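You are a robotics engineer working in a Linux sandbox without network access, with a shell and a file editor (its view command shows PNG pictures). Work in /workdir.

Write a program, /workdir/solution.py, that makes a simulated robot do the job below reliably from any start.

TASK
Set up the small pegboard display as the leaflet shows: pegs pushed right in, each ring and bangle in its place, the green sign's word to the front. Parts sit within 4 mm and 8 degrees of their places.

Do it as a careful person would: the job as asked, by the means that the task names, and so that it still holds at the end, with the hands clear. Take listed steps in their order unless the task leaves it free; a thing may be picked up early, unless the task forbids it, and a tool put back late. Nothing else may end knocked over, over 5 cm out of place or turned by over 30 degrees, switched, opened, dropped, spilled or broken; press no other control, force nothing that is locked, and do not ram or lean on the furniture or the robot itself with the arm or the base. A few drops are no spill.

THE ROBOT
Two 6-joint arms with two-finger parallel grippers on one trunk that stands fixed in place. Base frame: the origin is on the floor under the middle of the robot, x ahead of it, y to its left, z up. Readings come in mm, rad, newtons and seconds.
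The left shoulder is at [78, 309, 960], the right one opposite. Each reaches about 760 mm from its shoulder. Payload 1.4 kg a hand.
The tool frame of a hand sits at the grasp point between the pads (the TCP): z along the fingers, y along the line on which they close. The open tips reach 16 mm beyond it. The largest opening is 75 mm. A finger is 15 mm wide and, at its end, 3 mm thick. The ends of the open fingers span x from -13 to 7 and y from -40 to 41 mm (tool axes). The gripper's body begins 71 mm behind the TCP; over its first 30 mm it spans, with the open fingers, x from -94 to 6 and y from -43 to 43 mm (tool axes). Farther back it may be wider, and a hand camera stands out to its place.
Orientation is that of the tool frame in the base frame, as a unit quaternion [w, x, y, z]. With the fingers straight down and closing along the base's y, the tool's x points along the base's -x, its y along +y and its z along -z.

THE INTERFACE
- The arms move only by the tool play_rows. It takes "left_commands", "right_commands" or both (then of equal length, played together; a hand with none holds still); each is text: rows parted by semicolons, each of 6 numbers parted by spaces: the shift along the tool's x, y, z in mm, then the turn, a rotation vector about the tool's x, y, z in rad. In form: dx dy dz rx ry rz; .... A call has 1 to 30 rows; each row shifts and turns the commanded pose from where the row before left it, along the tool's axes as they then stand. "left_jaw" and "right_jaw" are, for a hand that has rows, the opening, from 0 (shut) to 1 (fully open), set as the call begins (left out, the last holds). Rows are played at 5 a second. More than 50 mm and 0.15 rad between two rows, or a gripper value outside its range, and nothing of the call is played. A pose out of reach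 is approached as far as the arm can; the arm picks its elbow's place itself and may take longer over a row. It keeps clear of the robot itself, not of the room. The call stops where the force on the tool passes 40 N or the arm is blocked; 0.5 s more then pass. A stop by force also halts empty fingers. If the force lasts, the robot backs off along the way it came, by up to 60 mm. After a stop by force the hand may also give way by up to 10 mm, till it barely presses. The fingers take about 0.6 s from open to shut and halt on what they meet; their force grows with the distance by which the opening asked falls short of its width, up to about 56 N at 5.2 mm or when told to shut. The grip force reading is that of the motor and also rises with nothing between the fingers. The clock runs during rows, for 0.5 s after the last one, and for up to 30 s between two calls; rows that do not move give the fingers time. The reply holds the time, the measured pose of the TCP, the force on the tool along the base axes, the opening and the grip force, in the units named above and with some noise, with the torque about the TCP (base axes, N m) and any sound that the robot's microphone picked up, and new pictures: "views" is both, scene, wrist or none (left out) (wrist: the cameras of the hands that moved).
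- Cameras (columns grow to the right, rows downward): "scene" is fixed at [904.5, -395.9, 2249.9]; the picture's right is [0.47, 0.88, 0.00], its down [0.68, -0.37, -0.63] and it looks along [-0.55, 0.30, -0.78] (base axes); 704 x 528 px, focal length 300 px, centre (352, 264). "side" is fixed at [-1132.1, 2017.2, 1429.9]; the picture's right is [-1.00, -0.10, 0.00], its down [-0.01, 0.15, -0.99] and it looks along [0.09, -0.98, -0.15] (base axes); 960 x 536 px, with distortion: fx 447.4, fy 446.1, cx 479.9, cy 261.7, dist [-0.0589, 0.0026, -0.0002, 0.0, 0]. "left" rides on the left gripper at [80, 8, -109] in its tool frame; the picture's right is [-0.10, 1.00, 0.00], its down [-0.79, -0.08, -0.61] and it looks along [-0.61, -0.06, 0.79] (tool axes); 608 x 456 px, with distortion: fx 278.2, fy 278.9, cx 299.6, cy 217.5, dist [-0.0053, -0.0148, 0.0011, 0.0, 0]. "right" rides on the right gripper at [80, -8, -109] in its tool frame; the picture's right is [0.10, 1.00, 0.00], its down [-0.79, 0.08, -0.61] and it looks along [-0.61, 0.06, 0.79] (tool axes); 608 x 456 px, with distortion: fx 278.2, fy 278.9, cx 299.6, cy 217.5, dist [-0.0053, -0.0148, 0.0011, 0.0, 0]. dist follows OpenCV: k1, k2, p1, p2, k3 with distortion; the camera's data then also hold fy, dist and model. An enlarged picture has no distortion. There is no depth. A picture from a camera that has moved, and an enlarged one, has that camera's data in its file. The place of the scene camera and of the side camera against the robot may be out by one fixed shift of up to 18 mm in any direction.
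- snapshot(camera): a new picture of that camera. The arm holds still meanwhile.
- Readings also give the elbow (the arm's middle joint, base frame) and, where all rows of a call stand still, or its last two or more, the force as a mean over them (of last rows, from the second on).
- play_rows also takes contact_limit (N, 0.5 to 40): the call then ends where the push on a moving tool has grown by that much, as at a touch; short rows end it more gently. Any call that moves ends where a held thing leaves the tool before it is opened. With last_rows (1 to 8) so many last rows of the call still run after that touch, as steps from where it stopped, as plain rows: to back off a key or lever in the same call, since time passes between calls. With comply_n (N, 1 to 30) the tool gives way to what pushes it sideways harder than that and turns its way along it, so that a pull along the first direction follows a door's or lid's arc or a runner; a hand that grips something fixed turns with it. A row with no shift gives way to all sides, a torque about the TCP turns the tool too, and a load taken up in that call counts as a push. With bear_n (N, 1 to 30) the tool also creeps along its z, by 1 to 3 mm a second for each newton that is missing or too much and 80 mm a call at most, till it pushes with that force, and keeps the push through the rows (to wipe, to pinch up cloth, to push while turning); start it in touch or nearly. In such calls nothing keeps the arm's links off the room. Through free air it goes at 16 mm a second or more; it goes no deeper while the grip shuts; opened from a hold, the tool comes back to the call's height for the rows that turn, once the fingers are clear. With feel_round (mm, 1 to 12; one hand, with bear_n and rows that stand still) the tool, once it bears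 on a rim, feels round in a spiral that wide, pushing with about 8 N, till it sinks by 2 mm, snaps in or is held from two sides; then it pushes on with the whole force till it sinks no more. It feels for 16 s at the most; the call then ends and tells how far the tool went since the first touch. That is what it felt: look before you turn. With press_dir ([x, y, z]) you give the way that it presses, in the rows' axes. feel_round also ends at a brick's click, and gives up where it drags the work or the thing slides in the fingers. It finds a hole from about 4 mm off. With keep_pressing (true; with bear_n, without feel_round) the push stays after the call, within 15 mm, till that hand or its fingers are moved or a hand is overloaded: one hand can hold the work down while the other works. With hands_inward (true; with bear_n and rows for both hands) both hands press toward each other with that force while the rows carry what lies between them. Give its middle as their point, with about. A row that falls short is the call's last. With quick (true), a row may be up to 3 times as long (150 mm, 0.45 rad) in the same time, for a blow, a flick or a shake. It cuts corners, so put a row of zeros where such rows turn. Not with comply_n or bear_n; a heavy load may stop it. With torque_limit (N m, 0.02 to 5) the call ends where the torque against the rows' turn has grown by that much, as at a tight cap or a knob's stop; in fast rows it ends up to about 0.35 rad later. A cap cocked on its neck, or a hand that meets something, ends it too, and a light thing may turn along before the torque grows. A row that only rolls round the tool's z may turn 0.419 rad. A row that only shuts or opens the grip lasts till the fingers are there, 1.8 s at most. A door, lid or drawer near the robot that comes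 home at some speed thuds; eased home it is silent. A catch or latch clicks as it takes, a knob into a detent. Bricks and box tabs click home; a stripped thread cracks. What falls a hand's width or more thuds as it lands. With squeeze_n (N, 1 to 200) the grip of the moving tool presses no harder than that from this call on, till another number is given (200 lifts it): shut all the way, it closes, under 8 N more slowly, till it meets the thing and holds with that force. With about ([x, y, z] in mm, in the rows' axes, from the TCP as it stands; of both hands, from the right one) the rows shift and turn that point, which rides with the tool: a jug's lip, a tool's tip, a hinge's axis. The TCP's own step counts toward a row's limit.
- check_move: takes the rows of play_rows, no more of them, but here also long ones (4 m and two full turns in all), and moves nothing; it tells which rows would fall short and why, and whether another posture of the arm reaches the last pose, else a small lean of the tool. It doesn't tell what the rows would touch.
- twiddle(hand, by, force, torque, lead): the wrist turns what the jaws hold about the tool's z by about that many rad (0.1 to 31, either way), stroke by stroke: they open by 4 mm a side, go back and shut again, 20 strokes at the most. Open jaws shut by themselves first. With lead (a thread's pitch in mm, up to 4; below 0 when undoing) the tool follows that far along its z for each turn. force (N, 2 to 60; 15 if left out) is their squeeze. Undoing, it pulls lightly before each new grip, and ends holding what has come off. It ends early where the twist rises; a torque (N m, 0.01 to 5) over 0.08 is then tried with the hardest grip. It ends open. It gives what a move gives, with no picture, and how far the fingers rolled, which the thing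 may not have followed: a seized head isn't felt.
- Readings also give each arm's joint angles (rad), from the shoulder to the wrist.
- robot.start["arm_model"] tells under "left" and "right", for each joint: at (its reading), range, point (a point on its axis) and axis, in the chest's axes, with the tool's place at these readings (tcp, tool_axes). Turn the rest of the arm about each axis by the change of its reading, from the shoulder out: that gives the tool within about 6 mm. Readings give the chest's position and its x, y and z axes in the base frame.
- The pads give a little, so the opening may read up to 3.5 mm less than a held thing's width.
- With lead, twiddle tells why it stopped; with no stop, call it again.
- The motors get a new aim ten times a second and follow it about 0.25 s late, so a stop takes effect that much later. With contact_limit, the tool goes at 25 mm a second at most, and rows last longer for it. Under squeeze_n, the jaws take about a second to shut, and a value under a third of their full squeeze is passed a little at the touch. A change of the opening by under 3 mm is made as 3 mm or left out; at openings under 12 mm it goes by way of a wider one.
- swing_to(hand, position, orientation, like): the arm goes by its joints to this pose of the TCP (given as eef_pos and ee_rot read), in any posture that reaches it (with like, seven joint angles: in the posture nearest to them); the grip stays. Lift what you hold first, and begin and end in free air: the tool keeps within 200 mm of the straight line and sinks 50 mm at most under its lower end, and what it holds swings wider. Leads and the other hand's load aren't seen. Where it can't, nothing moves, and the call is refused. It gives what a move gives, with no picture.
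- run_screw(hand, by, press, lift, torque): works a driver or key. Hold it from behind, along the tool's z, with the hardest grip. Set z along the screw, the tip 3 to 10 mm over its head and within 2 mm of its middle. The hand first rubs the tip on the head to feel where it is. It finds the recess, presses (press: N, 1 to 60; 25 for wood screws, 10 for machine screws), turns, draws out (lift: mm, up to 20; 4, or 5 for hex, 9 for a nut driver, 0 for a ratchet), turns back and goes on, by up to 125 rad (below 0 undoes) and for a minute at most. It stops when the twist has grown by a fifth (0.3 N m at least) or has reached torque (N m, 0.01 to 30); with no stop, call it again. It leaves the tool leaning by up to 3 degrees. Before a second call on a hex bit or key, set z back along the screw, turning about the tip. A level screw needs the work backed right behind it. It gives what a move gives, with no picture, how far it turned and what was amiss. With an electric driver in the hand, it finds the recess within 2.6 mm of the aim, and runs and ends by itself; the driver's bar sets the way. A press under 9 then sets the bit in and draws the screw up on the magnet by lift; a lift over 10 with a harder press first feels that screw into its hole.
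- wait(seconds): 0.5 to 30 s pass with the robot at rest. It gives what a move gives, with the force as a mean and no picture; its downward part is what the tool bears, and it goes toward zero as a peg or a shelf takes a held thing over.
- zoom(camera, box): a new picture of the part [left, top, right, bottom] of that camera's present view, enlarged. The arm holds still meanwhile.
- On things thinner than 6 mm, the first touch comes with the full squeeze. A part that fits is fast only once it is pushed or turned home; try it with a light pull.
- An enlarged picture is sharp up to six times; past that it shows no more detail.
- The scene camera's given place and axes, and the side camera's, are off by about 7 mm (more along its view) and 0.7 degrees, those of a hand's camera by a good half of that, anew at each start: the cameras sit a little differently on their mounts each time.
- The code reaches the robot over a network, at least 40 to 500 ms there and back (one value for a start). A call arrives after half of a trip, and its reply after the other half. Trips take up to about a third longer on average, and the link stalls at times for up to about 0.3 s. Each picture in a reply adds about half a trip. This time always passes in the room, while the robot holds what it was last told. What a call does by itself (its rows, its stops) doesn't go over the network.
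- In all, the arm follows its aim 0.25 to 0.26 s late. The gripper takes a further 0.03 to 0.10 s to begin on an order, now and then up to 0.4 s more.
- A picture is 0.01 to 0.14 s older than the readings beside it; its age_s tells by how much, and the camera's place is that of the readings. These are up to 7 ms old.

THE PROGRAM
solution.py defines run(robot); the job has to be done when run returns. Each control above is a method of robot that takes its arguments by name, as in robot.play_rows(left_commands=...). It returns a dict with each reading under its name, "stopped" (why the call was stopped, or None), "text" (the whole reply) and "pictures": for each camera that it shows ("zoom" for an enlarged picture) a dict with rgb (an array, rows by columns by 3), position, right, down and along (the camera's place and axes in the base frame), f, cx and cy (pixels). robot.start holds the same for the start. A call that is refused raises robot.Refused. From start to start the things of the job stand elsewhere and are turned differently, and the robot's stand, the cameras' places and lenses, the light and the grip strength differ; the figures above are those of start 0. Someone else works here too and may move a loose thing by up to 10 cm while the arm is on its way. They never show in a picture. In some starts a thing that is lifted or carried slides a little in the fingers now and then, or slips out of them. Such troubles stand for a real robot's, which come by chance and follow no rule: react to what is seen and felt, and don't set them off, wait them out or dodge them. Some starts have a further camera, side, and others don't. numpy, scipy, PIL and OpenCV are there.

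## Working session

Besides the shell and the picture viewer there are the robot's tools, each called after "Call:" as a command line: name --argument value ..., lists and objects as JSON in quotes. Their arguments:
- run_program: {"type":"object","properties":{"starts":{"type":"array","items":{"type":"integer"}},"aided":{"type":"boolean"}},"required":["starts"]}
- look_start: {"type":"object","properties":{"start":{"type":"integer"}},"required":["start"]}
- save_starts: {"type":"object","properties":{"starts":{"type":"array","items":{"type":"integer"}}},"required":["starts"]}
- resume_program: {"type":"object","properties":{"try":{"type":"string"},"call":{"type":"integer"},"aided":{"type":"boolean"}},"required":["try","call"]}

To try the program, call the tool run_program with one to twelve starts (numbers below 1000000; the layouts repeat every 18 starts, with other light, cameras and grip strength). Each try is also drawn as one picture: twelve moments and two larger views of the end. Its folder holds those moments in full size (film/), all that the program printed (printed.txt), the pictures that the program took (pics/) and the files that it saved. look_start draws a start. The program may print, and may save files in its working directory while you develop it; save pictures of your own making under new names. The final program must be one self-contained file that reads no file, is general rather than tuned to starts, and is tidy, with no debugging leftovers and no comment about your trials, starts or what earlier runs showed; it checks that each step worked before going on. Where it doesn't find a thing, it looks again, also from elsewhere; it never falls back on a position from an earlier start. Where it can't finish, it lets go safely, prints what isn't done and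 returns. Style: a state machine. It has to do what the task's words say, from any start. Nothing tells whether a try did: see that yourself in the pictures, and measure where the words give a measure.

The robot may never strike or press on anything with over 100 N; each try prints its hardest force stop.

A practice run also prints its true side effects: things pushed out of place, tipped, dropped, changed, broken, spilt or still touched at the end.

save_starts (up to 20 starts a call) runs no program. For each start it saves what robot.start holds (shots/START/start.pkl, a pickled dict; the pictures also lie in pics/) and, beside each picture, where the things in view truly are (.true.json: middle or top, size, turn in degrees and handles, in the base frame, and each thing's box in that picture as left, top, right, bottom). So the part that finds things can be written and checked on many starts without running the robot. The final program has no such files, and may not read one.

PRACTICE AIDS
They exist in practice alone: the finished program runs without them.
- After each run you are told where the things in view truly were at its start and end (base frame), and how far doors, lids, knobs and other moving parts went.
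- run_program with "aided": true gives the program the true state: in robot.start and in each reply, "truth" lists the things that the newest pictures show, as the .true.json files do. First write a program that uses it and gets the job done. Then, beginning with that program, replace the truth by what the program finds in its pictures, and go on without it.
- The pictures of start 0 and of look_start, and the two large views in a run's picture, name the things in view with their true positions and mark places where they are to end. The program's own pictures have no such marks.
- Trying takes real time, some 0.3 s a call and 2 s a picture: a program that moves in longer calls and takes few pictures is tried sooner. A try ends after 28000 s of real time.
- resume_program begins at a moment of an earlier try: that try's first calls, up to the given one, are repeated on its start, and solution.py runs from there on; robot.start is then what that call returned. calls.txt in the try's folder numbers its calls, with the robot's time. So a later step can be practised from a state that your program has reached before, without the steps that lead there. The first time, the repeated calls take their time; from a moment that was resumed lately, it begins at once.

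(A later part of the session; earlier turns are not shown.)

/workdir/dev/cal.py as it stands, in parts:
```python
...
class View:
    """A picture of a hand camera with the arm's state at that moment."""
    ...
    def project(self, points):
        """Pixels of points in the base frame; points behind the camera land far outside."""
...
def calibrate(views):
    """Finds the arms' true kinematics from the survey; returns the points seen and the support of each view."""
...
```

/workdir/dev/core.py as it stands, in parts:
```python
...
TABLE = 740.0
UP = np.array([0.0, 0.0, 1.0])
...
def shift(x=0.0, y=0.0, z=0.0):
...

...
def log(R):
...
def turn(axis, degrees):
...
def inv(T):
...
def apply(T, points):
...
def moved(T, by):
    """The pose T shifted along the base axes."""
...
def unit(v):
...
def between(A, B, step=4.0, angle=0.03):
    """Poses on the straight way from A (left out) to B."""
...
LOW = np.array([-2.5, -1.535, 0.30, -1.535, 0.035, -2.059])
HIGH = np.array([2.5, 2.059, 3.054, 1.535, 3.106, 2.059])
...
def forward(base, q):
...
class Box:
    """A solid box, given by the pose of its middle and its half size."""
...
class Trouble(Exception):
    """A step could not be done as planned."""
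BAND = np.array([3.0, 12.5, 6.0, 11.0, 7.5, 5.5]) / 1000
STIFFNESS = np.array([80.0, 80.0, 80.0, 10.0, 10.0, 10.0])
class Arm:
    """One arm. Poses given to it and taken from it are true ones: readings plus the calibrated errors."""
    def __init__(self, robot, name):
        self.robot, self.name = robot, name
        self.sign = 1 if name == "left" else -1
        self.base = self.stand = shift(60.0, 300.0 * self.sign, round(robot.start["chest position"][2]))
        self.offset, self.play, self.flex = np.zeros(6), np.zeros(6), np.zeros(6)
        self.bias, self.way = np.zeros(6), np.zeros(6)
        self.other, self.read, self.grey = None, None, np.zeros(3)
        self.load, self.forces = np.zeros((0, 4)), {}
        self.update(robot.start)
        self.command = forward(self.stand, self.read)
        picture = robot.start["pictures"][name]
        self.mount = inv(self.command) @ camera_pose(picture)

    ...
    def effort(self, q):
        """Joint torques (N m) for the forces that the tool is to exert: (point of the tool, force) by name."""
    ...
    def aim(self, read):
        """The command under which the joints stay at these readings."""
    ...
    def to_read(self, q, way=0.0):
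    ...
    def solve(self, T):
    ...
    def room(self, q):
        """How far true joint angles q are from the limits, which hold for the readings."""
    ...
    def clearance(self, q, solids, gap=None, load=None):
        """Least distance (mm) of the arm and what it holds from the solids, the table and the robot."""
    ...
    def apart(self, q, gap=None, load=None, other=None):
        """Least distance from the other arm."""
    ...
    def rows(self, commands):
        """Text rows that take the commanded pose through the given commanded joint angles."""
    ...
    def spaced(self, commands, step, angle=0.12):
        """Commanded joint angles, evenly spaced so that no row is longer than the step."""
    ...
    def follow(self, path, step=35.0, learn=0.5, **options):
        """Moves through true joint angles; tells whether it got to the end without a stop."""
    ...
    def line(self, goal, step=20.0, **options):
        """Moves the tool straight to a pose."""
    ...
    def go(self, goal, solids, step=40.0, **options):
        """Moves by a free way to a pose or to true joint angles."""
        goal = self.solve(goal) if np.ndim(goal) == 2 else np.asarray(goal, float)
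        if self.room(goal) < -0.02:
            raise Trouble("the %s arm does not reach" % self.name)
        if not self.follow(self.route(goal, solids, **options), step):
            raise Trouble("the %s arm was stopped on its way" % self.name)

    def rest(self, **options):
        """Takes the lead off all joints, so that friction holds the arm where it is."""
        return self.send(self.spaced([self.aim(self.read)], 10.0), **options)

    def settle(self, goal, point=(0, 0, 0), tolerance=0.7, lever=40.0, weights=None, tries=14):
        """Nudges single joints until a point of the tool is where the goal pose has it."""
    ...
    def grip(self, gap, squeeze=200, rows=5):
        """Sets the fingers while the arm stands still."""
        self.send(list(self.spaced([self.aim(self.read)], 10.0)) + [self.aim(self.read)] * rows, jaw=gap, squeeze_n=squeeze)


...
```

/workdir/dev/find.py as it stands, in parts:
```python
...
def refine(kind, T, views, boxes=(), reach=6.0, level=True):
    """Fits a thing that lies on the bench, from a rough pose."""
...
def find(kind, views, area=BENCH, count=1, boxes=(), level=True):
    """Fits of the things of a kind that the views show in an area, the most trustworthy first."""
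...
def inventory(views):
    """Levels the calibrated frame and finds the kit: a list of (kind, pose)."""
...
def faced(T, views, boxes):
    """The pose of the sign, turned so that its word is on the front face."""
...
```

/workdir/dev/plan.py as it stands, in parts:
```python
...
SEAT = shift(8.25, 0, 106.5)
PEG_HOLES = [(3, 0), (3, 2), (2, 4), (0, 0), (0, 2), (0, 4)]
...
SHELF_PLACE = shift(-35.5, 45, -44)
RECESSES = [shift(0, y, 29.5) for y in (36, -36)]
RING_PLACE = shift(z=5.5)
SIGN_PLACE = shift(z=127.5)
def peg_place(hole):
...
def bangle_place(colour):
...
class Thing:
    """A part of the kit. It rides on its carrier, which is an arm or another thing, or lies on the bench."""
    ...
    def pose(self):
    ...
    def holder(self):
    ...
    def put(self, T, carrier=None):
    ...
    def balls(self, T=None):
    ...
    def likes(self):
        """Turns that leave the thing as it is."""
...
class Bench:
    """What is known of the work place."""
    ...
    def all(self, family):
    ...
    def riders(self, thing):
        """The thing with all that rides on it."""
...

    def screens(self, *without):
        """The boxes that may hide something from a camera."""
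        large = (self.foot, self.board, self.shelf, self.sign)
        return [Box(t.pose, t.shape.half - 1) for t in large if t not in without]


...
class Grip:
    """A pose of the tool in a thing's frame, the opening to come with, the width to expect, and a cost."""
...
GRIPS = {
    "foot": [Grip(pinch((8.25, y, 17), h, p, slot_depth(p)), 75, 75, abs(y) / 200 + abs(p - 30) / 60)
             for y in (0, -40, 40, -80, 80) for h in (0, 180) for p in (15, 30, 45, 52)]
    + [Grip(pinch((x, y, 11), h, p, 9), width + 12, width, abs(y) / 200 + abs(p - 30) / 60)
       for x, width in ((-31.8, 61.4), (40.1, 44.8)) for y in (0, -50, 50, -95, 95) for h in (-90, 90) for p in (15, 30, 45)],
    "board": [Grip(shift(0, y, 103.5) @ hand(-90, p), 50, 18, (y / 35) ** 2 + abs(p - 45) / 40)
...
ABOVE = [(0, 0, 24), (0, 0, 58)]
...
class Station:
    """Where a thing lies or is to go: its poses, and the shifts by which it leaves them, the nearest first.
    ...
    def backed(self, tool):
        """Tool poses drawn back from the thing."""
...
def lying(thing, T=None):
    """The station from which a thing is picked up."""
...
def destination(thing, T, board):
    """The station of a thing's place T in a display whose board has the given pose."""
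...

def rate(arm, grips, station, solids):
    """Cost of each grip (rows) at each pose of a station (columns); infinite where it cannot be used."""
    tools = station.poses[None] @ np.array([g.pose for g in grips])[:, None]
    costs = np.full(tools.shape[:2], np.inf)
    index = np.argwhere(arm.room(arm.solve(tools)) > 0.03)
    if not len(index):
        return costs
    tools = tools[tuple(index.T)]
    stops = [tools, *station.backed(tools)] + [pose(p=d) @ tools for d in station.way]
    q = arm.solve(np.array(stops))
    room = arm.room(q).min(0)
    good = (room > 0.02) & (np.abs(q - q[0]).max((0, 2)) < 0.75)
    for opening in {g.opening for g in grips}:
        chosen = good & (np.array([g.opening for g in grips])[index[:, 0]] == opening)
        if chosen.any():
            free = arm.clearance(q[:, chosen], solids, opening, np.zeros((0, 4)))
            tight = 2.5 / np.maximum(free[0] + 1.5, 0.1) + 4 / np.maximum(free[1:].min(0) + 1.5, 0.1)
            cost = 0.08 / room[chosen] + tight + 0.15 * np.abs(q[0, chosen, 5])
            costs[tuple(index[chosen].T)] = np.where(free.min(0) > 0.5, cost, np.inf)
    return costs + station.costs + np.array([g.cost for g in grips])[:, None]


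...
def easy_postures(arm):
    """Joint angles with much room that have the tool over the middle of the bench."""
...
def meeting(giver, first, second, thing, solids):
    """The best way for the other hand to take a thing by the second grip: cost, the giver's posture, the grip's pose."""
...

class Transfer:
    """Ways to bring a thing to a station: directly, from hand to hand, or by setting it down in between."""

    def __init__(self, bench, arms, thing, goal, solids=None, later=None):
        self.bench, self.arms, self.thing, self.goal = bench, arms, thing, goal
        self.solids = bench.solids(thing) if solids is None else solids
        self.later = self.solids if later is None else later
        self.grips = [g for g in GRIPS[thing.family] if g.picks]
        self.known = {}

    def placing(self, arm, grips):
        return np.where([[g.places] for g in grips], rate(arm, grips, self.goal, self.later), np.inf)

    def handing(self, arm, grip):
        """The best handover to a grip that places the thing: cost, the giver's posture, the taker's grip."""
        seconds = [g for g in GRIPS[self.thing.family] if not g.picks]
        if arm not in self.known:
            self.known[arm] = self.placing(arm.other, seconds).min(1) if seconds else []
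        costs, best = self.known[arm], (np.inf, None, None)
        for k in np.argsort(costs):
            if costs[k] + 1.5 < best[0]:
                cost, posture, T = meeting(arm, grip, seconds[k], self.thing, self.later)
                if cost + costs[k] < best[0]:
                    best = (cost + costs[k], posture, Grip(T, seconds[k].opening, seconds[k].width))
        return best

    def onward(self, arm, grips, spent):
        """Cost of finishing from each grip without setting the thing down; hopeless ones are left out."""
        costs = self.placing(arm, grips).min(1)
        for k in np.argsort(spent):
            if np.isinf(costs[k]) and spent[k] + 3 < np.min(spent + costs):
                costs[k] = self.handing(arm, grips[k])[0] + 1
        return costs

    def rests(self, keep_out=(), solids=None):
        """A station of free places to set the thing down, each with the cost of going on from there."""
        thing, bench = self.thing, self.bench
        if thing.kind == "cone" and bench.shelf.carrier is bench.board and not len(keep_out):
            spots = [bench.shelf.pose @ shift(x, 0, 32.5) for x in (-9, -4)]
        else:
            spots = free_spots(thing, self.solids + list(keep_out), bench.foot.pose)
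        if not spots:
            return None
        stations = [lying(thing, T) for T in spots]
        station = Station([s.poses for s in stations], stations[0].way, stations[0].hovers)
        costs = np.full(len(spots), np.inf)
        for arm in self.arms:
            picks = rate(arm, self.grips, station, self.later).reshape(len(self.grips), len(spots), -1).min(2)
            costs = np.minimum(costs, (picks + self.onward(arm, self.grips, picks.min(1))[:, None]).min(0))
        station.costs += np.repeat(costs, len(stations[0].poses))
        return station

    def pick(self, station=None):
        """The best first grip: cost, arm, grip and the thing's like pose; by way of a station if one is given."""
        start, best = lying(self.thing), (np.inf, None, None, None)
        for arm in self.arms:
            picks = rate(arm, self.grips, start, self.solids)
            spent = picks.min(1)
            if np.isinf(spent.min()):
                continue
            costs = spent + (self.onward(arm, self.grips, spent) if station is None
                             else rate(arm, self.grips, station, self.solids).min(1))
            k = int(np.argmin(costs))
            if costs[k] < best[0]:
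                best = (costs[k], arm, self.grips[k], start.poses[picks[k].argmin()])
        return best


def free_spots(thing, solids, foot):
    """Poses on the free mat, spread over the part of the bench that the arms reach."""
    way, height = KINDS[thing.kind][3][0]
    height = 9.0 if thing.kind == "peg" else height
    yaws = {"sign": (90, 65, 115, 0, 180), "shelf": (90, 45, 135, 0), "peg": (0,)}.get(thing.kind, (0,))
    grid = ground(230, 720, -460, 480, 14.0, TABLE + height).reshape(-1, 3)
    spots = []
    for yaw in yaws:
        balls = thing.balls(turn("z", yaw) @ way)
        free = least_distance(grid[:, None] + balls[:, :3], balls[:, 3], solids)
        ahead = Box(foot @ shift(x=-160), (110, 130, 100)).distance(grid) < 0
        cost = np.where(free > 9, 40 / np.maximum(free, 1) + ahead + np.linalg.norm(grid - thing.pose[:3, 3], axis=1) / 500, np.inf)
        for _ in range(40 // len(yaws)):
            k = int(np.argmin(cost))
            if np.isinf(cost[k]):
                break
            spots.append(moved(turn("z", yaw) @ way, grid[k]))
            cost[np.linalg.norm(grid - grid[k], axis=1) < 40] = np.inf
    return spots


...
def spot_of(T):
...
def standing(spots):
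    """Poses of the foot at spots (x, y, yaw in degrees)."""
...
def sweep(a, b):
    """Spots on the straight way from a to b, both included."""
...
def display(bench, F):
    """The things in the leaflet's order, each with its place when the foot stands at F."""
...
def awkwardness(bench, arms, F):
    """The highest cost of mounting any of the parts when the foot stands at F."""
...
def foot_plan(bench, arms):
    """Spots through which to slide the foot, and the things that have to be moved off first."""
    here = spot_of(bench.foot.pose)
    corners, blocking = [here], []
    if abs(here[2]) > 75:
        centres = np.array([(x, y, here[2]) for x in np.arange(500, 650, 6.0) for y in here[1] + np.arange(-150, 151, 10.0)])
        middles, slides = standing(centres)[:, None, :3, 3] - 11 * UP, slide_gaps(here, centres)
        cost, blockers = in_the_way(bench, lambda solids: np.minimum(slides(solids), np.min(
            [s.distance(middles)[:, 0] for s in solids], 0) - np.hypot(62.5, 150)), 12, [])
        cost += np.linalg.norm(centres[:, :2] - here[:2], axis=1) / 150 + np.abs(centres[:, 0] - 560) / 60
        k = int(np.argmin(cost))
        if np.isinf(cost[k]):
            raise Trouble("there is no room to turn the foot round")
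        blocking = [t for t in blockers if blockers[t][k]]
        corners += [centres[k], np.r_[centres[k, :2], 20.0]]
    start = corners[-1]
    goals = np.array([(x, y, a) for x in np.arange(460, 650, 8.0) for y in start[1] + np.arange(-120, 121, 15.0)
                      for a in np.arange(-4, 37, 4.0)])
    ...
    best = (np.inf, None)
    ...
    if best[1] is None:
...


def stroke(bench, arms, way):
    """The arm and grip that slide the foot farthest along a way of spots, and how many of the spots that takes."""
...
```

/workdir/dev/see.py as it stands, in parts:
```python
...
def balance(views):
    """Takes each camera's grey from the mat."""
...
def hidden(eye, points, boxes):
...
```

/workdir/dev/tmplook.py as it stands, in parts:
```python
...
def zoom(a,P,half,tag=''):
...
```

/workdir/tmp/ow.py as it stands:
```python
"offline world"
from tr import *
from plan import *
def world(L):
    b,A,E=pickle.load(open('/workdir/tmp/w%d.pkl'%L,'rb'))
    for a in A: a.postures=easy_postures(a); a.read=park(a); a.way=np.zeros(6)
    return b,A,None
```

```bash
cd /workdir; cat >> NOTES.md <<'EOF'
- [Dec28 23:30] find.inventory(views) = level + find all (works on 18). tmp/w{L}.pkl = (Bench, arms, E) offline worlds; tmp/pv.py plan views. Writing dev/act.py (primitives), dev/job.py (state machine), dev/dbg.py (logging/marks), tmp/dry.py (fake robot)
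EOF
python - <<'EOF'
s=open('dev/plan.py').read()
s=s.replace('''    def screens(self, *without):
        """The boxes that may hide something from a camera."""
        large = (self.foot, self.board, self.shelf, self.sign)
        return [Box(t.pose, t.shape.half - 1) for t in large if t not in without]
''','''    def screens(self, *without, size=60):
        """The boxes of the things from some size on, which may hide something from a camera."""
        return [Box(t.pose, t.shape.half - 1) for t in self.things if t not in without and t.shape.half.max() > size]
''')
s=s.replace('''def rate(arm, grips, station, solids):''','''def source(bench, thing):
    """The station from which a thing is taken, and the grips for that."""
    if thing.carrier is None or thing.kind in ("foot", "cone", "ring"):
        return lying(thing), [g for g in GRIPS[thing.family] if g.picks]
    return destination(thing, thing.pose, bench.board.pose), [g for g in GRIPS[thing.family] if g.places]


def rate(arm, grips, station, solids):''')
a=s.index('class Transfer:'); b=s.index('def free_spots')
s=s[:a]+'''class Transfer:
    """Ways to bring a thing to a station: directly, from hand to hand, or by setting it down in between.

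    The solids are those of the moment; later are those that will be there when it goes on from a rest."""

    def __init__(self, bench, arms, thing, goal, later=None):
        self.bench, self.arms, self.thing, self.goal = bench, arms, thing, goal
        self.solids = bench.solids(thing)
        self.later = self.solids if later is None else later
        self.known = {}

    def placing(self, arm, grips):
        return np.where([[g.places] for g in grips], rate(arm, grips, self.goal, self.later), np.inf)

    def handing(self, arm, grip):
        """The best handover to a grip that places the thing: cost, the giver's posture, the taker's grip."""
        seconds = [g for g in GRIPS[self.thing.family] if not g.picks]
        if arm not in self.known:
            self.known[arm] = self.placing(arm.other, seconds).min(1) if seconds else []
        costs, best = self.known[arm], (np.inf, None, None)
        for k in np.argsort(costs):
            if costs[k] + 1.5 < best[0]:
                cost, posture, T = meeting(arm, grip, seconds[k], self.thing, self.later)
                if cost + costs[k] < best[0]:
                    best = (cost + costs[k], posture, Grip(T, seconds[k].opening, seconds[k].width))
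        return best

    def onward(self, arm, grips, spent):
        """Cost of finishing from each grip without setting the thing down; hopeless ones are left out."""
        costs = self.placing(arm, grips).min(1)
        for k in np.argsort(spent):
            if np.isinf(costs[k]) and spent[k] + 3 < np.min(spent + costs):
                costs[k] = self.handing(arm, grips[k])[0] + 1
        return costs

    def rests(self, keep_out=None):
        """A station of free places to set the thing down, each with the cost of going on from there."""
        thing, bench = self.thing, self.bench
        if thing.kind == "cone" and keep_out is None and not bench.on_shelf(thing.pose if thing.holder is None else thing.origin):
            spots = [bench.shelf.pose @ shift(x, 0, 32.5) for x in (-9, -4)]
        else:
            spots = free_spots(thing, self.solids + self.later + (keep_out or []), bench.foot.pose)
        if not spots:
            raise Trouble("there is no free place for the %s" % thing.kind)
        stations = [lying(thing, T) for T in spots]
        station = Station([s.poses for s in stations], stations[0].way, stations[0].hovers)
        grips, costs = [g for g in GRIPS[thing.family] if g.picks], np.full(len(spots), np.inf)
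        for arm in self.arms:
            picks = rate(arm, grips, station, self.later).reshape(len(grips), len(spots), -1).min(2)
            costs = np.minimum(costs, (picks + np.minimum(self.onward(arm, grips, picks.min(1)), 12)[:, None]).min(0))
        station.costs += np.repeat(costs, len(stations[0].poses))
        return station

    def pick(self, rests=None):
        """The best first grip: cost, arm, grip and the number of the thing's pose; toward rests if they are given."""
        (start, grips), best = source(self.bench, self.thing), (np.inf, None, None, None)
        for arm in self.arms:
            picks = rate(arm, grips, start, self.solids)
            spent = picks.min(1)
            if np.isinf(spent.min()):
                continue
            costs = spent + (self.onward(arm, grips, spent) if rests is None else rate(arm, grips, rests, self.solids).min(1))
            k = int(np.argmin(costs))
            if costs[k] < best[0]:
                best = (costs[k], arm, grips[k], int(picks[k].argmin()))
        return best


'''+s[b:]
s=s.replace('''        if thing.kind == "cone" and keep_out is None and not bench.on_shelf(thing.pose if thing.holder is None else thing.origin):
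''','''        if thing.kind == "cone" and keep_out is None and bench.shelf.carrier is bench.board:
''')
s=s.replace('''        corners += [centres[k], np.r_[centres[k, :2], 20.0]]''','''        corners += [centres[k], np.r_[centres[k, :2], 20.0]]''')
open('dev/plan.py','w').write(s)

s=open('dev/core.py').read()
s=s.replace('''    def rest(self, **options):
        """Takes the lead off all joints, so that friction holds the arm where it is."""
        return self.send(self.spaced([self.aim(self.read)], 10.0), **options)
''','''    def rest(self, rows=0, **options):
        """Takes the lead off all joints, so that friction holds the arm where it is, and waits for some rows."""
        return self.send(list(self.spaced([self.aim(self.read)], 10.0)) + [self.aim(self.read)] * rows, **options)
''')
s=s.replace('''        self.send(list(self.spaced([self.aim(self.read)], 10.0)) + [self.aim(self.read)] * rows, jaw=gap, squeeze_n=squeeze)
''','''        self.rest(rows, jaw=gap, squeeze_n=squeeze)
''')
open('dev/core.py','w').write(s)
EOF
cat > dev/act.py <<'EOF'
from plan import *
#BEGIN


# ---------------------------------------------------------------- looking

CORNERS = np.array([(x, y, z) for x in (-1, 1) for y in (-1, 1) for z in (-1, 1)], float)


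class Lost(Trouble):
    """A thing is not where it was thought to be."""

    def __init__(self, thing):
        super().__init__("the %s is not where it was" % thing.kind)
        self.thing = thing


def around(thing, margin):
    return apply(thing.pose, CORNERS * (thing.shape.half + margin))


def picture(arm, points=None):
    """A picture from the hand at rest, enlarged round some points if they are given."""
    arm.rest(2)
    if points is not None:
        wide = View(arm, arm.robot.start["pictures"][arm.name])
        pixels = np.clip(wide.project(points), 0, wide.size)
        half = np.clip(np.max(np.ptp(pixels, axis=0) / wide.size), 1 / 6, 1) * wide.size / 2
        middle = np.clip((pixels.min(0) + pixels.max(0)) / 2, half, wide.size - half)
        if half[0] < 0.42 * wide.size[0]:
            box = [int(v) for v in np.r_[middle - half, middle + half]]
            return View(arm, arm.robot.zoom(camera=arm.name, box=box)["pictures"]["zoom"])
    return View(arm, arm.robot.snapshot(camera=arm.name)["pictures"][arm.name])


def sight(bench, thing, views, reach=6.0):
    """Refits a thing where it is thought to be; tells whether the pictures bear it out."""
    T, shape, colour = thing.pose, thing.shape, thing.colour
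    screens = bench.screens(thing, *bench.all("cone") * (thing.kind == "ring"), size=0)
    if thing.holder:
        found = fit(shape, colour, T, views, (2.5, 0.8, 2.5, 2, 5, 2), reach, screens, thing.holder.pose @ shift(z=8))
    elif thing.carrier is None:
        found = refine(thing.kind, T, views, screens, reach)
    elif thing.kind == "board":
        found = fit(shape, colour, T, views, (3, 3, 1, 0.3, 1.5, 1), reach, screens, T @ shift(z=-105))
    else:
        found = fit(shape, colour, T, views, (2.5, 2.5, 2.5, 3, 3, 3), reach, screens)
    if found.support < 0.45 or found.seen < 20:
        return False
    if thing.carrier is bench.foot:
        bench.foot.put(standing(spot_of(found.pose @ inv(SEAT))))
    thing.put(found.pose, thing.carrier)
    return True


def relocate(bench, thing, views, area):
    """Searches an area of the bench for a thing that has been moved; tells whether it was found."""
    others = [t.pose[:3, 3] for t in bench.all(thing.family) if t is not thing and t.kind == thing.kind]
    screens = bench.screens(*bench.riders(thing))
    for found in find(thing.kind, views, area, len(others) + 1, screens):
        T = found.pose
        if found.support > 0.65 and found.seen > 40 and all(np.linalg.norm(T[:3, 3] - p) > 15 for p in others):
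            if thing.kind == "sign":
                T = faced(T, views, screens)
            thing.put(T)
            return True
    return False


def vantage(arm, point, direction, distance, solids, screens):
    """A posture from which the hand's camera sees a point from about a direction and a distance."""
    random = np.random.default_rng(2)
    n = 4000
    back = unit(unit(np.array(direction, float)) + random.normal(0, 0.3, (n, 3)))
    away = distance * random.uniform(0.8, 1.4, n)
    across = unit(np.cross(back, random.normal(0, 1, (n, 3))))
    cameras = np.tile(np.eye(4), (n, 1, 1))
    cameras[:, :3] = np.stack([across, np.cross(-back, across), -back, point + away[:, None] * back], -1)
    q = arm.solve(cameras @ turn("x", -20) @ inv(arm.mount))
    cost = np.sum((back - unit(np.array(direction, float))) ** 2, 1) * 8 + np.log(away / distance) ** 2 * 6 + 0.1 * np.abs(q[:, 5])
    order = np.array([k for k in np.argsort(cost) if arm.room(q[k]) > 0.08][:300], int)
    if len(order):
        order = order[(arm.clearance(q[order], solids) > 24) & (arm.apart(q[order]) > 40)]
    for k in order:
        if not hidden(cameras[k, :3, 3], point[None], screens)[0]:
            return q[k]
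    return None


# ---------------------------------------------------------------- handling

WEIGHTS = {"foot": 7.5, "board": 5.7, "shelf": 0.65, "sign": 0.9, "bangle": 0.2}


def holds(arm, grip):
    return grip.width - 4.5 < arm.gap < grip.width + 3


def attach(bench, thing, T, arm, grip):
    """Notes that an arm has taken a thing which lay at T; the pads have centred it."""
    local = inv(arm.pose) @ T
    local[1, 3] -= apply(local, grip.pose[:3, 3])[1]
    thing.put(arm.pose @ local, arm)
    thing.grip = grip
    bear(bench, thing)


def bear(bench, thing):
    """Has the arm allow for the bulk and the weight of what it holds."""
    arm = thing.holder
    arm.load = np.vstack([rider.balls(inv(arm.pose) @ rider.pose) for rider in bench.riders(thing)])
    arm.forces = {"weight": (thing.local[:3, 3], WEIGHTS.get(thing.family, 0.1) * UP)}


def unload(arm):
    arm.load, arm.forces = np.zeros((0, 4)), {}


def move(arm, goal, step=15.0, **options):
    """Moves straight to a pose; a stop on the way is a trouble."""
    if not arm.line(goal, step, **options):
        raise Trouble("the %s arm was stopped" % arm.name)


def yield_to(arm, goal, step=4.0):
    """Aims at a pose without leading the joints, so that what the hand touches can guide it."""
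    if not arm.send(arm.spaced([arm.aim(arm.to_read(arm.solve(goal)))], step)):
        raise Trouble("the %s arm was stopped" % arm.name)


def close_in(arm, goal, by, tolerance=1.2):
    """Brings the fingers exactly to a pose, coming from a shift of some millimetres."""
    move(arm, moved(goal, by), 10.0)
    arm.settle(goal, (0, 0, 10), tolerance, 25.0)


def tilted(thing, place, vertex, shift_by, about_x, about_y):
    """The tool pose with the held thing near its place, tilted about one of its vertices."""
    return place @ pose(p=np.add(vertex, shift_by)) @ turn("x", about_x) @ turn("y", about_y) @ pose(p=-vertex) @ inv(thing.local)


def seat_board(arm, board, place):
    """Puts one corner of the tilted board into the slot, against its corner, and then rights the board."""
    vertex = np.array([-9, 130, -117.5])
    tip, weight = apply(board.local, vertex), arm.forces["weight"]

    def at(x, y, depth, about_x, about_y):
        return tilted(board, place, vertex, (x, y, 28 - depth), -about_x, -about_y)

    move(arm, at(4, -5, -8, 3, 10))
    arm.settle(at(4, -5, -8, 3, 10), tip, 1.5, 100)
    move(arm, at(4, -5, 8, 3, 10), 3.0, learn=0)
    arm.forces["press"] = (tip, place[:3, :3] @ [-1.5, 1.5, -1.5])
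    for step in ((8, 3, 10), (9, 3, 7), (11, 3, 4), (13, 3, 2), (14, 3, 0), (15, 2, 0), (17, 1, 0), (22, 0, 0), (30, 0, 0)):
        yield_to(arm, at(0, 0, *step))
    arm.forces = {"weight": weight}
    yield_to(arm, at(0, 0, 40, 0, 0))
    arm.forces = {"press": (np.zeros(3), -12 * UP)}
    arm.rest()


def seat_sign(arm, sign, place):
    """Hooks the back lip of the tilted sign behind the board's top and then rights the sign."""
    side = np.sign(inv(sign.local)[1, 3] - 100 * inv(sign.local)[1, 2] + 1e-6)
    vertex = np.array([9.5, 70 * side, -22])
    tip = apply(sign.local, vertex)

    def at(x, depth, about_x, about_y):
        return tilted(sign, place, vertex, (x, 0, 12 - depth), -about_x * side, about_y)

    move(arm, at(3, -4, 2, 10))
    arm.settle(at(3, -4, 2, 10), tip, 0.8, 70)
    move(arm, at(3, 4, 2, 10), 3.0, learn=0)
    move(arm, at(-2.5, 4.5, 2, 10), 3.0, learn=0)
    for step in ((-2, 5.5, 2, 6), (-2, 6.5, 2, 2), (-2, 7, 2, 0), (-1.5, 8, 1, 0), (-1, 10, 0, 0), (-0.5, 14, 0, 0)):
        move(arm, at(*step), 3.0, learn=0)
    arm.forces = {"press": (np.zeros(3), -4 * UP)}
    arm.rest()


def give(bench, peg):
    """How far the board may lean back at the height of a peg before it stands firm."""
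    return 2.0 + 0.03 * (peg.pose[2, 3] - bench.foot.pose[2, 3])


def seat_peg(bench, arm, peg, place):
    """Finds the hole with the peg's tip, as the camera tells, and pushes the peg in. place() gives its present place."""
    for _ in range(4):
        tip, axis = apply(peg.local, (0, 0, 39)), place()[:3, 2]
        goal = place() @ inv(peg.local)
        arm.settle(moved(goal, -19 * axis), tip, 0.45, 30.0, np.eye(3) - 0.6 * np.outer(axis, axis))
        move(arm, moved(goal, -6 * axis), 3.0, learn=0)
        view = picture(arm, apply(peg.pose, CORNERS * [60, 60, 30] + [0, 0, 30]))
        sight(bench, bench.board, [view], 9.0)
        if apply(inv(place()), apply(peg.pose, (0, 0, 39)))[2] > 25:
            move(arm, moved(place() @ inv(peg.local), give(bench, peg) * axis), 4.0, learn=0)
            return
        move(arm, moved(goal, -24 * axis), 6.0)
        view = picture(arm, apply(peg.pose, CORNERS * [50, 50, 35] + [0, 0, 20]))
        sight(bench, bench.board, [view], 9.0)
        sight(bench, peg, [view])
    raise Trouble("a peg does not find its hole")


def press_peg(bench, arm, peg, place):
    """Pushes a peg right in with the tips of the shut fingers."""
    axis, R = place[:3, 2], arm.pose[:3, :3]
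    touch = pose(R, apply(place, (0, 0, -39)) - 16 * R[:, 2])
    move(arm, moved(touch, -9 * axis))
    arm.grip(0, rows=4)
    arm.settle(moved(touch, -7 * axis), (0, 0, 16), 1.5, 10.0)
    move(arm, moved(touch, give(bench, peg) * axis), 3.0, learn=0)


def lower(arm, thing, place, height):
    """Sets the held thing down on its place from a small height."""
    goal = place @ inv(thing.local)
    move(arm, moved(goal, (height + 2) * UP), 10.0)
    arm.settle(moved(goal, height * UP), thing.local[:3, 3], 0.7, 30.0, np.diag([1, 1, 0.5]))
    move(arm, moved(goal, -0.8 * UP), 3.0, learn=0)


def drag(arm, foot, grip, way):
    """Slides the foot along a way of spots, bearing most of its weight or else leaning on it."""
    pinched = grip.width < grip.opening
    feet, soles = standing(way), CORNERS[::2] * [50, 135, 17]
    for first in range(0, len(way) - 1, 4):
        part = feet[first:first + 5]
        heading = unit(apply(part[-1], soles) - apply(part[0], soles))
        burden = 1.5 if pinched else WEIGHTS["foot"] + 6
        arm.forces = {k: (point, 0.1 * burden * h) for k, (point, h) in enumerate(zip(apply(inv(grip.pose), soles), heading))}
        arm.forces["weight"] = (inv(grip.pose)[:3, 3] * pinched, (WEIGHTS["foot"] - burden) * UP)
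        if not arm.follow(arm.solve(part[1:] @ grip.pose), 6.0, learn=0):
            raise Trouble("the foot does not slide")
EOF
cat > dev/job.py <<'EOF'
from act import *
from enum import Enum, auto
#BEGIN


# ---------------------------------------------------------------- the job

SURVEY = {
    "right": [[-0.34, -0.23, 2.52, 0.54, 0.75, 1.67], [0.59, 0.58, 1.29, 0.74, 1.14, 1.46],
              [1.01, 0.34, 1.33, 1.12, 1.49, 0.37], [0.29, 0.54, 1.17, 1.2, 1.81, -0.19],
              [0.88, 0.69, 0.84, 1.11, 1.96, -1.36], [0.56, 0.32, 1.38, 1.26, 2.06, -1.69],
              [1.35, -0.16, 2.02, 1.26, 2.31, -1.6], [1.34, -0.8, 2.34, 0.92, 2.13, -1.59],
              [1.1, 0.21, 2.22, 0.79, 2.3, -1.15], [1.24, 0.33, 2.3, -0.3, 2.42, -1.72],
              [0.72, 0.09, 2.54, -0.3, 2.03, -1.58], [0.4, -0.3, 2.2, 0.6, 1.57, 0.0]],
    "left": [[0.39, -0.24, 2.05, 0.85, 2.32, -1.57], [0.22, 0.09, 1.68, 1.29, 2.26, -1.71],
             [-0.62, 0.72, 0.9, 0.99, 1.86, -1.77], [-0.85, 0.55, 1.0, 1.27, 1.69, 0.12],
             [-0.16, 0.28, 1.16, 1.33, 1.53, 0.3], [-1.4, 0.34, 1.31, 1.33, 1.03, 1.41],
             [-0.87, 0.57, 1.12, 0.8, 1.27, 1.72], [-1.3, 0.21, 1.67, 1.27, 0.93, 1.53],
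             [-1.12, 0.48, 2.11, -0.05, 0.72, 1.59], [-1.4, 0.1, 2.35, -0.2, 1.0, 1.3],
             [-1.32, -0.5, 2.25, 1.13, 0.77, 1.6], [-0.7, -0.5, 2.0, 0.9, 1.57, 0.0]]}
# Until the bench has been seen, the arms keep out of where low things, the board and the leaflet may stand.
UNSEEN = [Box(shift(665, 0, 750), (535, 1000, 50)), Box(shift(515, 325, 845), (315, 175, 145)),
          Box(shift(885, 0, 840), (315, 1000, 140))]
PATIENCE = 6


def parked(arm):
    return np.array([0.6 * arm.sign, -0.6, 1.9, 1.2, np.pi / 2, 0])


class Goal:
    """Where a thing is to go: a pose on another thing or on the bench; final if the leaflet shows it there."""

    def __init__(self, thing, host, local, final=True):
        self.thing, self.host, self.local, self.final = thing, host, local, final
        self.done, self.troubles = False, 0

    @property
    def place(self):
        return self.local if self.host is None else self.host.pose @ self.local

    def station(self, board):
        return destination(self.thing, self.place, board) if self.final else lying(self.thing, self.place)

    def misfit(self):
        """Distance (mm) and angle (degrees) of the thing from its place."""
        off = inv(self.place) @ self.thing.pose
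        if isinstance(self.thing.shape, Turned):
            angle = np.degrees(np.arccos(min(abs(off[2, 2]) if self.thing.shape.bore else off[2, 2], 1)))
        else:
            angle = min(np.degrees(np.linalg.norm(log((off @ like)[:3, :3]))) for like in self.thing.likes())
        return np.linalg.norm(off[:3, 3]), angle


def leaflet(bench):
    """The steps of the leaflet in their order."""
    board, cones, rings = bench.board, bench.all("cone"), bench.all("ring")
    rings = min(rings, rings[::-1], key=lambda r: sum(np.sum((a.pose - b.pose)[:3, 3] ** 2) for a, b in zip(r, cones)))
    return ([Goal(board, bench.foot, SEAT)]
            + [Goal(peg, board, peg_place(hole)) for peg, hole in zip(bench.all("peg"), PEG_HOLES)]
            + [Goal(bench.shelf, board, SHELF_PLACE)]
            + [goal for ring, cone, recess in zip(rings, cones, RECESSES)
               for goal in (Goal(ring, cone, RING_PLACE), Goal(cone, bench.shelf, recess))]
            + [Goal(bangle, board, bangle_place(bangle.kind)) for bangle in bench.all("bangle")]
            + [Goal(bench.sign, board, SIGN_PLACE)])


class State(Enum):
    SURVEY = auto()
    PREPARE = auto()
    SLIDE = auto()
    CHOOSE = auto()
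    PICK = auto()
    CARRY = auto()
    HAND_OVER = auto()
    PLACE = auto()
    RECOVER = auto()
    SEARCH = auto()
    INSPECT = auto()
    FINISH = auto()


class Job:
    """The state machine. Each state is the method of its name and returns the next state."""

    def __init__(self, robot):
        self.arms = left, right = [Arm(robot, "left"), Arm(robot, "right")]
        left.other, right.other = right, left
        self.bench, self.steps = None, []
        self.step = self.goal = self.like = self.meeting = self.trouble = self.missing = None
        self.course, self.aside, self.prepared, self.slides = None, None, False, 0
        self.exits = {left: [], right: []}

    def run(self, state=State.SURVEY):
        while state is not None:
            state = self.enter(state)

    def enter(self, state):
        try:
            return getattr(self, state.name.lower())()
        except Trouble as trouble:
            print("%s: %s" % (state.name.lower(), trouble))
            self.trouble = trouble
            return State.RECOVER

    # ------------------------------------------------------------ helpers of the states

    def withdraw(self, arm):
        """Backs out of a tight place by the way that was noted on coming in."""
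        exits, self.exits[arm] = self.exits[arm], []
        for T in exits:
            move(arm, T)

    def park(self, arm):
        self.withdraw(arm)
        if np.abs(arm.q - parked(arm)).max() > 0.15:
            arm.go(parked(arm), self.bench.solids())

    def travel(self, arm, goal):
        """Takes an arm, with what it holds, by a free way to a pose or posture."""
        held = next((t for t in self.bench.things if t.holder is arm), None)
        self.withdraw(arm)
        if not any(t.holder is arm.other for t in self.bench.things):
            self.park(arm.other)
        upright = held.local[:3, 2] if held and held.kind in ("cone", "board") else None
        arm.go(goal, self.bench.solids(), 20.0 if held is self.bench.board else 35.0, upright=upright)

    def planned_board(self):
        """The pose that the board has or will have in the foot."""
        if self.bench.board.carrier is self.bench.foot:
            return self.bench.board.pose
        return (self.bench.foot.pose if self.course is None else standing(self.course[-1])) @ SEAT

    def later(self, thing):
        """The solids that will be there when a thing's turn comes."""
        bench, solids = self.bench, []
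        F = self.planned_board() @ inv(SEAT)
        parts = [(bench.foot, F)] + display(bench, F)
        turn_of = next(k for k, (t, _) in enumerate(parts) if t is thing or t.kind == "cone" == ("cone" if thing.kind == "ring" else ""))
        for t, T in parts[:turn_of]:
            solids += t.solids(T)
        return solids + bench.solids(thing, *(t for t, _ in parts[:turn_of]))

    def transfer(self):
        thing = self.step.thing
        if self.aside is None:
            return Transfer(self.bench, self.arms, thing, self.step.station(self.planned_board()))
        B = self.planned_board()
        T = next((T for t, T in display(self.bench, B @ inv(SEAT)) if t is thing), self.step.place)
        return Transfer(self.bench, self.arms, thing, destination(thing, T, B), self.later(thing))

    def approach(self, arm, thing, grip, station, like):
        """Brings the open hand round a thing, looking at it on the way; tells whether it had stayed in its place."""
        arm.grip(grip.opening, rows=2)
        for hover in (1, 0):
            before, stops = thing.pose, station().backed(station().poses[like] @ grip.pose)
            if hover:
                self.travel(arm, stops[hover])
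            else:
                move(arm, stops[hover])
            self.exits[arm] = list(stops[1:])
            if not sight(self.bench, thing, [picture(arm, around(thing, 40 if hover else 15))]):
                raise Lost(thing)
            if np.linalg.norm(thing.pose[:3, 3] - before[:3, 3]) > 7:
                return False
        tool = station().poses[like] @ grip.pose
        self.exits[arm] = list(station().backed(tool))
        close_in(arm, tool, 3 * unit(self.exits[arm][0][:3, 3] - tool[:3, 3]))
        return True

    def observe(self, arm, goal):
        """Measures the held thing and the thing that it goes on in one picture."""
        thing, host, bench = goal.thing, goal.host, self.bench
        points = np.vstack([around(thing, 8), apply(goal.place, CORNERS * (thing.shape.half + 8))])
        if host is bench.board and thing.kind != "sign":
            points = np.vstack([points, apply(host.pose, CORNERS * [9, 55, 55] + goal.local[:3, 3] * [0, 1, 1])])
        view = picture(arm, points)
        if not holds(arm, thing.grip):
            raise Lost(thing)
        for seen in ([bench.board] if host is bench.shelf else []) + [host] * (host is not None):
            if not sight(bench, seen, [view]):
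                raise Lost(seen)
        if not sight(bench, thing, [view]) and not sight(bench, thing, [view], 14.0):
            raise Trouble("the %s is not seen in the hand" % thing.kind)
        bear(bench, thing)

    # ------------------------------------------------------------ the states

    def survey(self):
        left, right = self.arms
        left.follow([left.q - [0, 0.3, 0, 0, 0, 0]])
        left.go(parked(left), UNSEEN)
        views = []
        for arm in (right, left):
            for q in SURVEY[arm.name]:
                arm.go(q, UNSEEN)
                views.append(picture(arm))
            arm.go(parked(arm), UNSEEN)
        calibrate(views)
        balance(views)
        self.bench = Bench([Thing(kind, T) for kind, T in inventory(views)], views)
        self.steps = leaflet(self.bench)
        for arm in self.arms:
            arm.postures = easy_postures(arm)
        return State.PREPARE

    def prepare(self):
        """Gets the foot to where the arms reach all of the display, and fetches what the display would shut in."""
        bench = self.bench
        self.step, self.aside = self.steps[0], None
        if awkwardness(bench, self.arms, bench.foot.pose) > 2.2 + 0.2 * self.slides:
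            corners, blocking = foot_plan(bench, self.arms)
            self.course = np.vstack([corners[0]] + [sweep(a, b)[1:] for a, b in zip(corners, corners[1:])])
            if not blocking:
                return State.SLIDE
            thing, keep_out = blocking[0], [Box(F, FOOT.half + 10) for F in standing(self.course[::-2])]
        else:
            self.course, keep_out = None, []
            thing = next((s.thing for s in self.steps if s.thing.kind != "board" and self.shut_in(s.thing)), None)
            if thing is None:
                self.prepared = True
                return State.CHOOSE
        self.step, self.aside = next(s for s in self.steps if s.thing is thing), keep_out
        return State.PICK

    def shut_in(self, thing):
        """Whether the hands will not get at a thing once the parts before it are mounted."""
        solids, (station, grips) = self.later(thing), source(self.bench, thing)
        costs = [min(rate(arm, grips, station, solids).min() for arm in self.arms)]
        if thing.kind == "cone":
            station = Station(thing.pose @ RING_PLACE @ thing.likes(), [45 * UP])
            costs.append(min(rate(arm, GRIPS["ring"], station, solids).min() for arm in self.arms))
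        return max(costs) > 3.5

    def slide(self):
        bench, foot = self.bench, self.bench.foot
        self.slides += 1
        arm, grip, n = stroke(bench, self.arms, self.course)
        if arm is None:
            raise Trouble("no hand can slide the foot")
        if self.approach(arm, foot, grip, lambda: Station(foot.pose, [0 * UP]), 0):
            arm.grip(0 if grip.width < grip.opening else grip.opening)
            way = self.course[:n] + np.outer(np.linspace(1, 0, n), spot_of(foot.pose) - self.course[0])
            try:
                drag(arm, foot, grip, way)
            finally:
                unload(arm)
                arm.grip(grip.opening)
                foot.put(standing(spot_of(arm.pose @ inv(grip.pose))))
                self.exits[arm] = [moved(arm.pose, d) for d in ABOVE]
            self.withdraw(arm)
            if not sight(bench, foot, [picture(arm)], 14.0):
                raise Lost(foot)
        return State.PREPARE

    def choose(self):
        if not self.prepared:
            return State.PREPARE
        self.step, self.aside = next((s for s in self.steps if not s.done and s.troubles < PATIENCE), None), None
        return State.INSPECT if self.step is None else State.PICK

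    def pick(self):
        bench, thing, plan = self.bench, self.step.thing, self.transfer()
        cost, arm, grip, like = plan.pick() if self.aside is None else (np.inf, None, None, None)
        if arm is None:
            cost, arm, grip, like = plan.pick(plan.rests(self.aside))
        if arm is None:
            raise Trouble("no hand can take the %s" % thing.kind)
        if not self.approach(arm, thing, grip, lambda: source(bench, thing)[0], like):
            return State.PICK
        station = source(bench, thing)[0]
        arm.grip(0)
        if not holds(arm, grip):
            arm.grip(grip.opening)
            raise Lost(thing)
        attach(bench, thing, station.poses[like], arm, grip)
        self.exits[arm] = [moved(arm.pose, d) for d in station.way]
        self.withdraw(arm)
        return State.CARRY

    def carry(self):
        """Measures how the thing sits in the hand and decides how it gets on from there."""
        bench, thing, plan = self.bench, self.step.thing, self.transfer()
        arm = thing.holder
        view = picture(arm, around(thing, 10))
        if not holds(arm, thing.grip):
            raise Lost(thing)
        sight(bench, thing, [view]) or sight(bench, thing, [view], 14.0)
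        bear(bench, thing)
        grip = Grip(inv(thing.local), thing.grip.opening, thing.grip.width, places=thing.grip.places)
        if self.aside is None:
            costs = plan.placing(arm, [grip])[0]
            if np.isfinite(costs.min()):
                self.goal, self.like = self.step, int(costs.argmin())
                return State.PLACE
            cost, *self.meeting = plan.handing(arm, grip)
            if np.isfinite(cost):
                return State.HAND_OVER
        rests = plan.rests(self.aside)
        costs = rate(arm, [grip], rests, plan.solids)[0]
        if np.isinf(costs.min()):
            raise Trouble("the %s cannot be set down" % thing.kind)
        T = rests.poses[costs.argmin()]
        host = bench.shelf if thing.kind == "cone" and T[2, 3] > TABLE + 60 else None
        self.goal, self.like = Goal(thing, host, T if host is None else inv(host.pose) @ T, False), 0
        return State.PLACE

    def hand_over(self):
        bench, thing, (posture, grip) = self.bench, self.step.thing, self.meeting
        giver, taker = thing.holder, thing.holder.other
        self.travel(giver, posture)
        view = picture(giver, around(thing, 10))
        if not holds(giver, thing.grip):
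            raise Lost(thing)
        sight(bench, thing, [view])
        tool = thing.pose @ grip.pose
        taker.grip(grip.opening, rows=2)
        self.travel(taker, tool @ shift(z=-55))
        self.exits[taker] = [tool @ shift(z=-55)]
        close_in(taker, tool, -3 * tool[:3, 2], 1.0)
        taker.grip(0)
        if not holds(taker, grip):
            taker.grip(grip.opening)
            raise Trouble("the other hand misses the %s" % thing.kind)
        opening, self.exits[taker] = thing.grip.opening, []
        attach(bench, thing, thing.pose, taker, grip)
        unload(giver)
        giver.grip(opening)
        self.exits[giver] = [giver.pose @ shift(z=-55)]
        self.park(giver)
        return State.CARRY

    def place(self):
        bench, goal, thing = self.bench, self.goal, self.goal.thing
        arm = thing.holder

        def station():
            return goal.station(self.planned_board())

        def stops():
            return [moved(station().poses[self.like] @ inv(thing.local), d) for d in station().way]

        self.travel(arm, stops()[1])
        self.observe(arm, goal)
        self.exits[arm] = stops()[1:]
        move(arm, stops()[0])
        self.observe(arm, goal)
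        self.exits[arm] = stops()
        place = station().poses[self.like]
        if goal.final and thing is bench.board:
            seat_board(arm, thing, place)
        elif goal.final and thing is bench.sign:
            seat_sign(arm, thing, place)
        elif goal.final and thing.kind == "peg":
            seat_peg(bench, arm, thing, lambda: station().poses[self.like])
        else:
            lower(arm, thing, place, {"ring": 8.0, "shelf": 6.0}.get(thing.kind, 4.0))
        unload(arm)
        arm.grip(thing.grip.opening)
        thing.put(station().poses[self.like] if goal.final else thing.pose, goal.host)
        self.exits[arm] = list(station().backed(arm.pose))
        if goal.final and thing.kind == "peg":
            press_peg(bench, arm, thing, thing.pose)
        self.withdraw(arm)
        view = picture(arm, around(thing, 45))
        if goal.host not in (None, bench.foot):
            sight(bench, goal.host, [view])
        if not sight(bench, thing, [view]):
            raise Lost(thing)
        if goal.final:
            distance, angle = goal.misfit()
            if distance > 3.0 or angle > 6.0:
                raise Trouble("the %s is off by %.1f mm and %.0f degrees" % (thing.kind, distance, angle))
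            goal.done = True
        return State.CHOOSE

    def recover(self):
        """Backs out, and goes on from where the thing now is."""
        self.step.troubles += 1
        thing = self.step.thing
        arm = thing.holder
        if arm:
            arm.rest(2)
            if not holds(arm, thing.grip):
                unload(arm)
                thing.put(thing.pose)
                self.trouble = Lost(thing)
        for arm in self.arms:
            self.withdraw(arm)
        if self.step.troubles >= PATIENCE:
            return State.FINISH
        if isinstance(self.trouble, Lost) and not self.trouble.thing.holder:
            self.missing = self.trouble.thing
            return State.SEARCH
        return State.CARRY if thing.holder else State.CHOOSE

    def search(self):
        bench = self.bench
        thing = bench.foot if self.missing.carrier is bench.foot else self.missing
        middle = np.r_[thing.pose[:2, 3], TABLE + 20]
        area = tuple(middle[[0, 0, 1, 1]] + np.array([-1, 1, -1, 1]) * (130 + thing.shape.half.max()))
        free = [arm for arm in self.arms if not any(t.holder is arm for t in bench.things)]
        arm, views = min(free, key=lambda a: np.linalg.norm(a.base[:3, 3] - middle)), []
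        for direction in ((-0.3, 0, 1), (-0.6, 0.7, 1), (-0.6, -0.7, 1)):
            q = vantage(arm, middle, direction, 260.0, bench.solids(), bench.screens(thing))
            if q is not None:
                self.travel(arm, q)
                views.append(picture(arm))
                if len(views) > 1 and relocate(bench, thing, views, area):
                    self.prepared &= thing is not bench.foot or bench.board.carrier is not None
                    return State.CARRY if self.step.thing.holder else State.CHOOSE
        raise Lost(thing)

    def inspect(self):
        return State.FINISH

    def finish(self):
        for arm in self.arms:
            self.park(arm)
        for step in self.steps:
            if not step.done:
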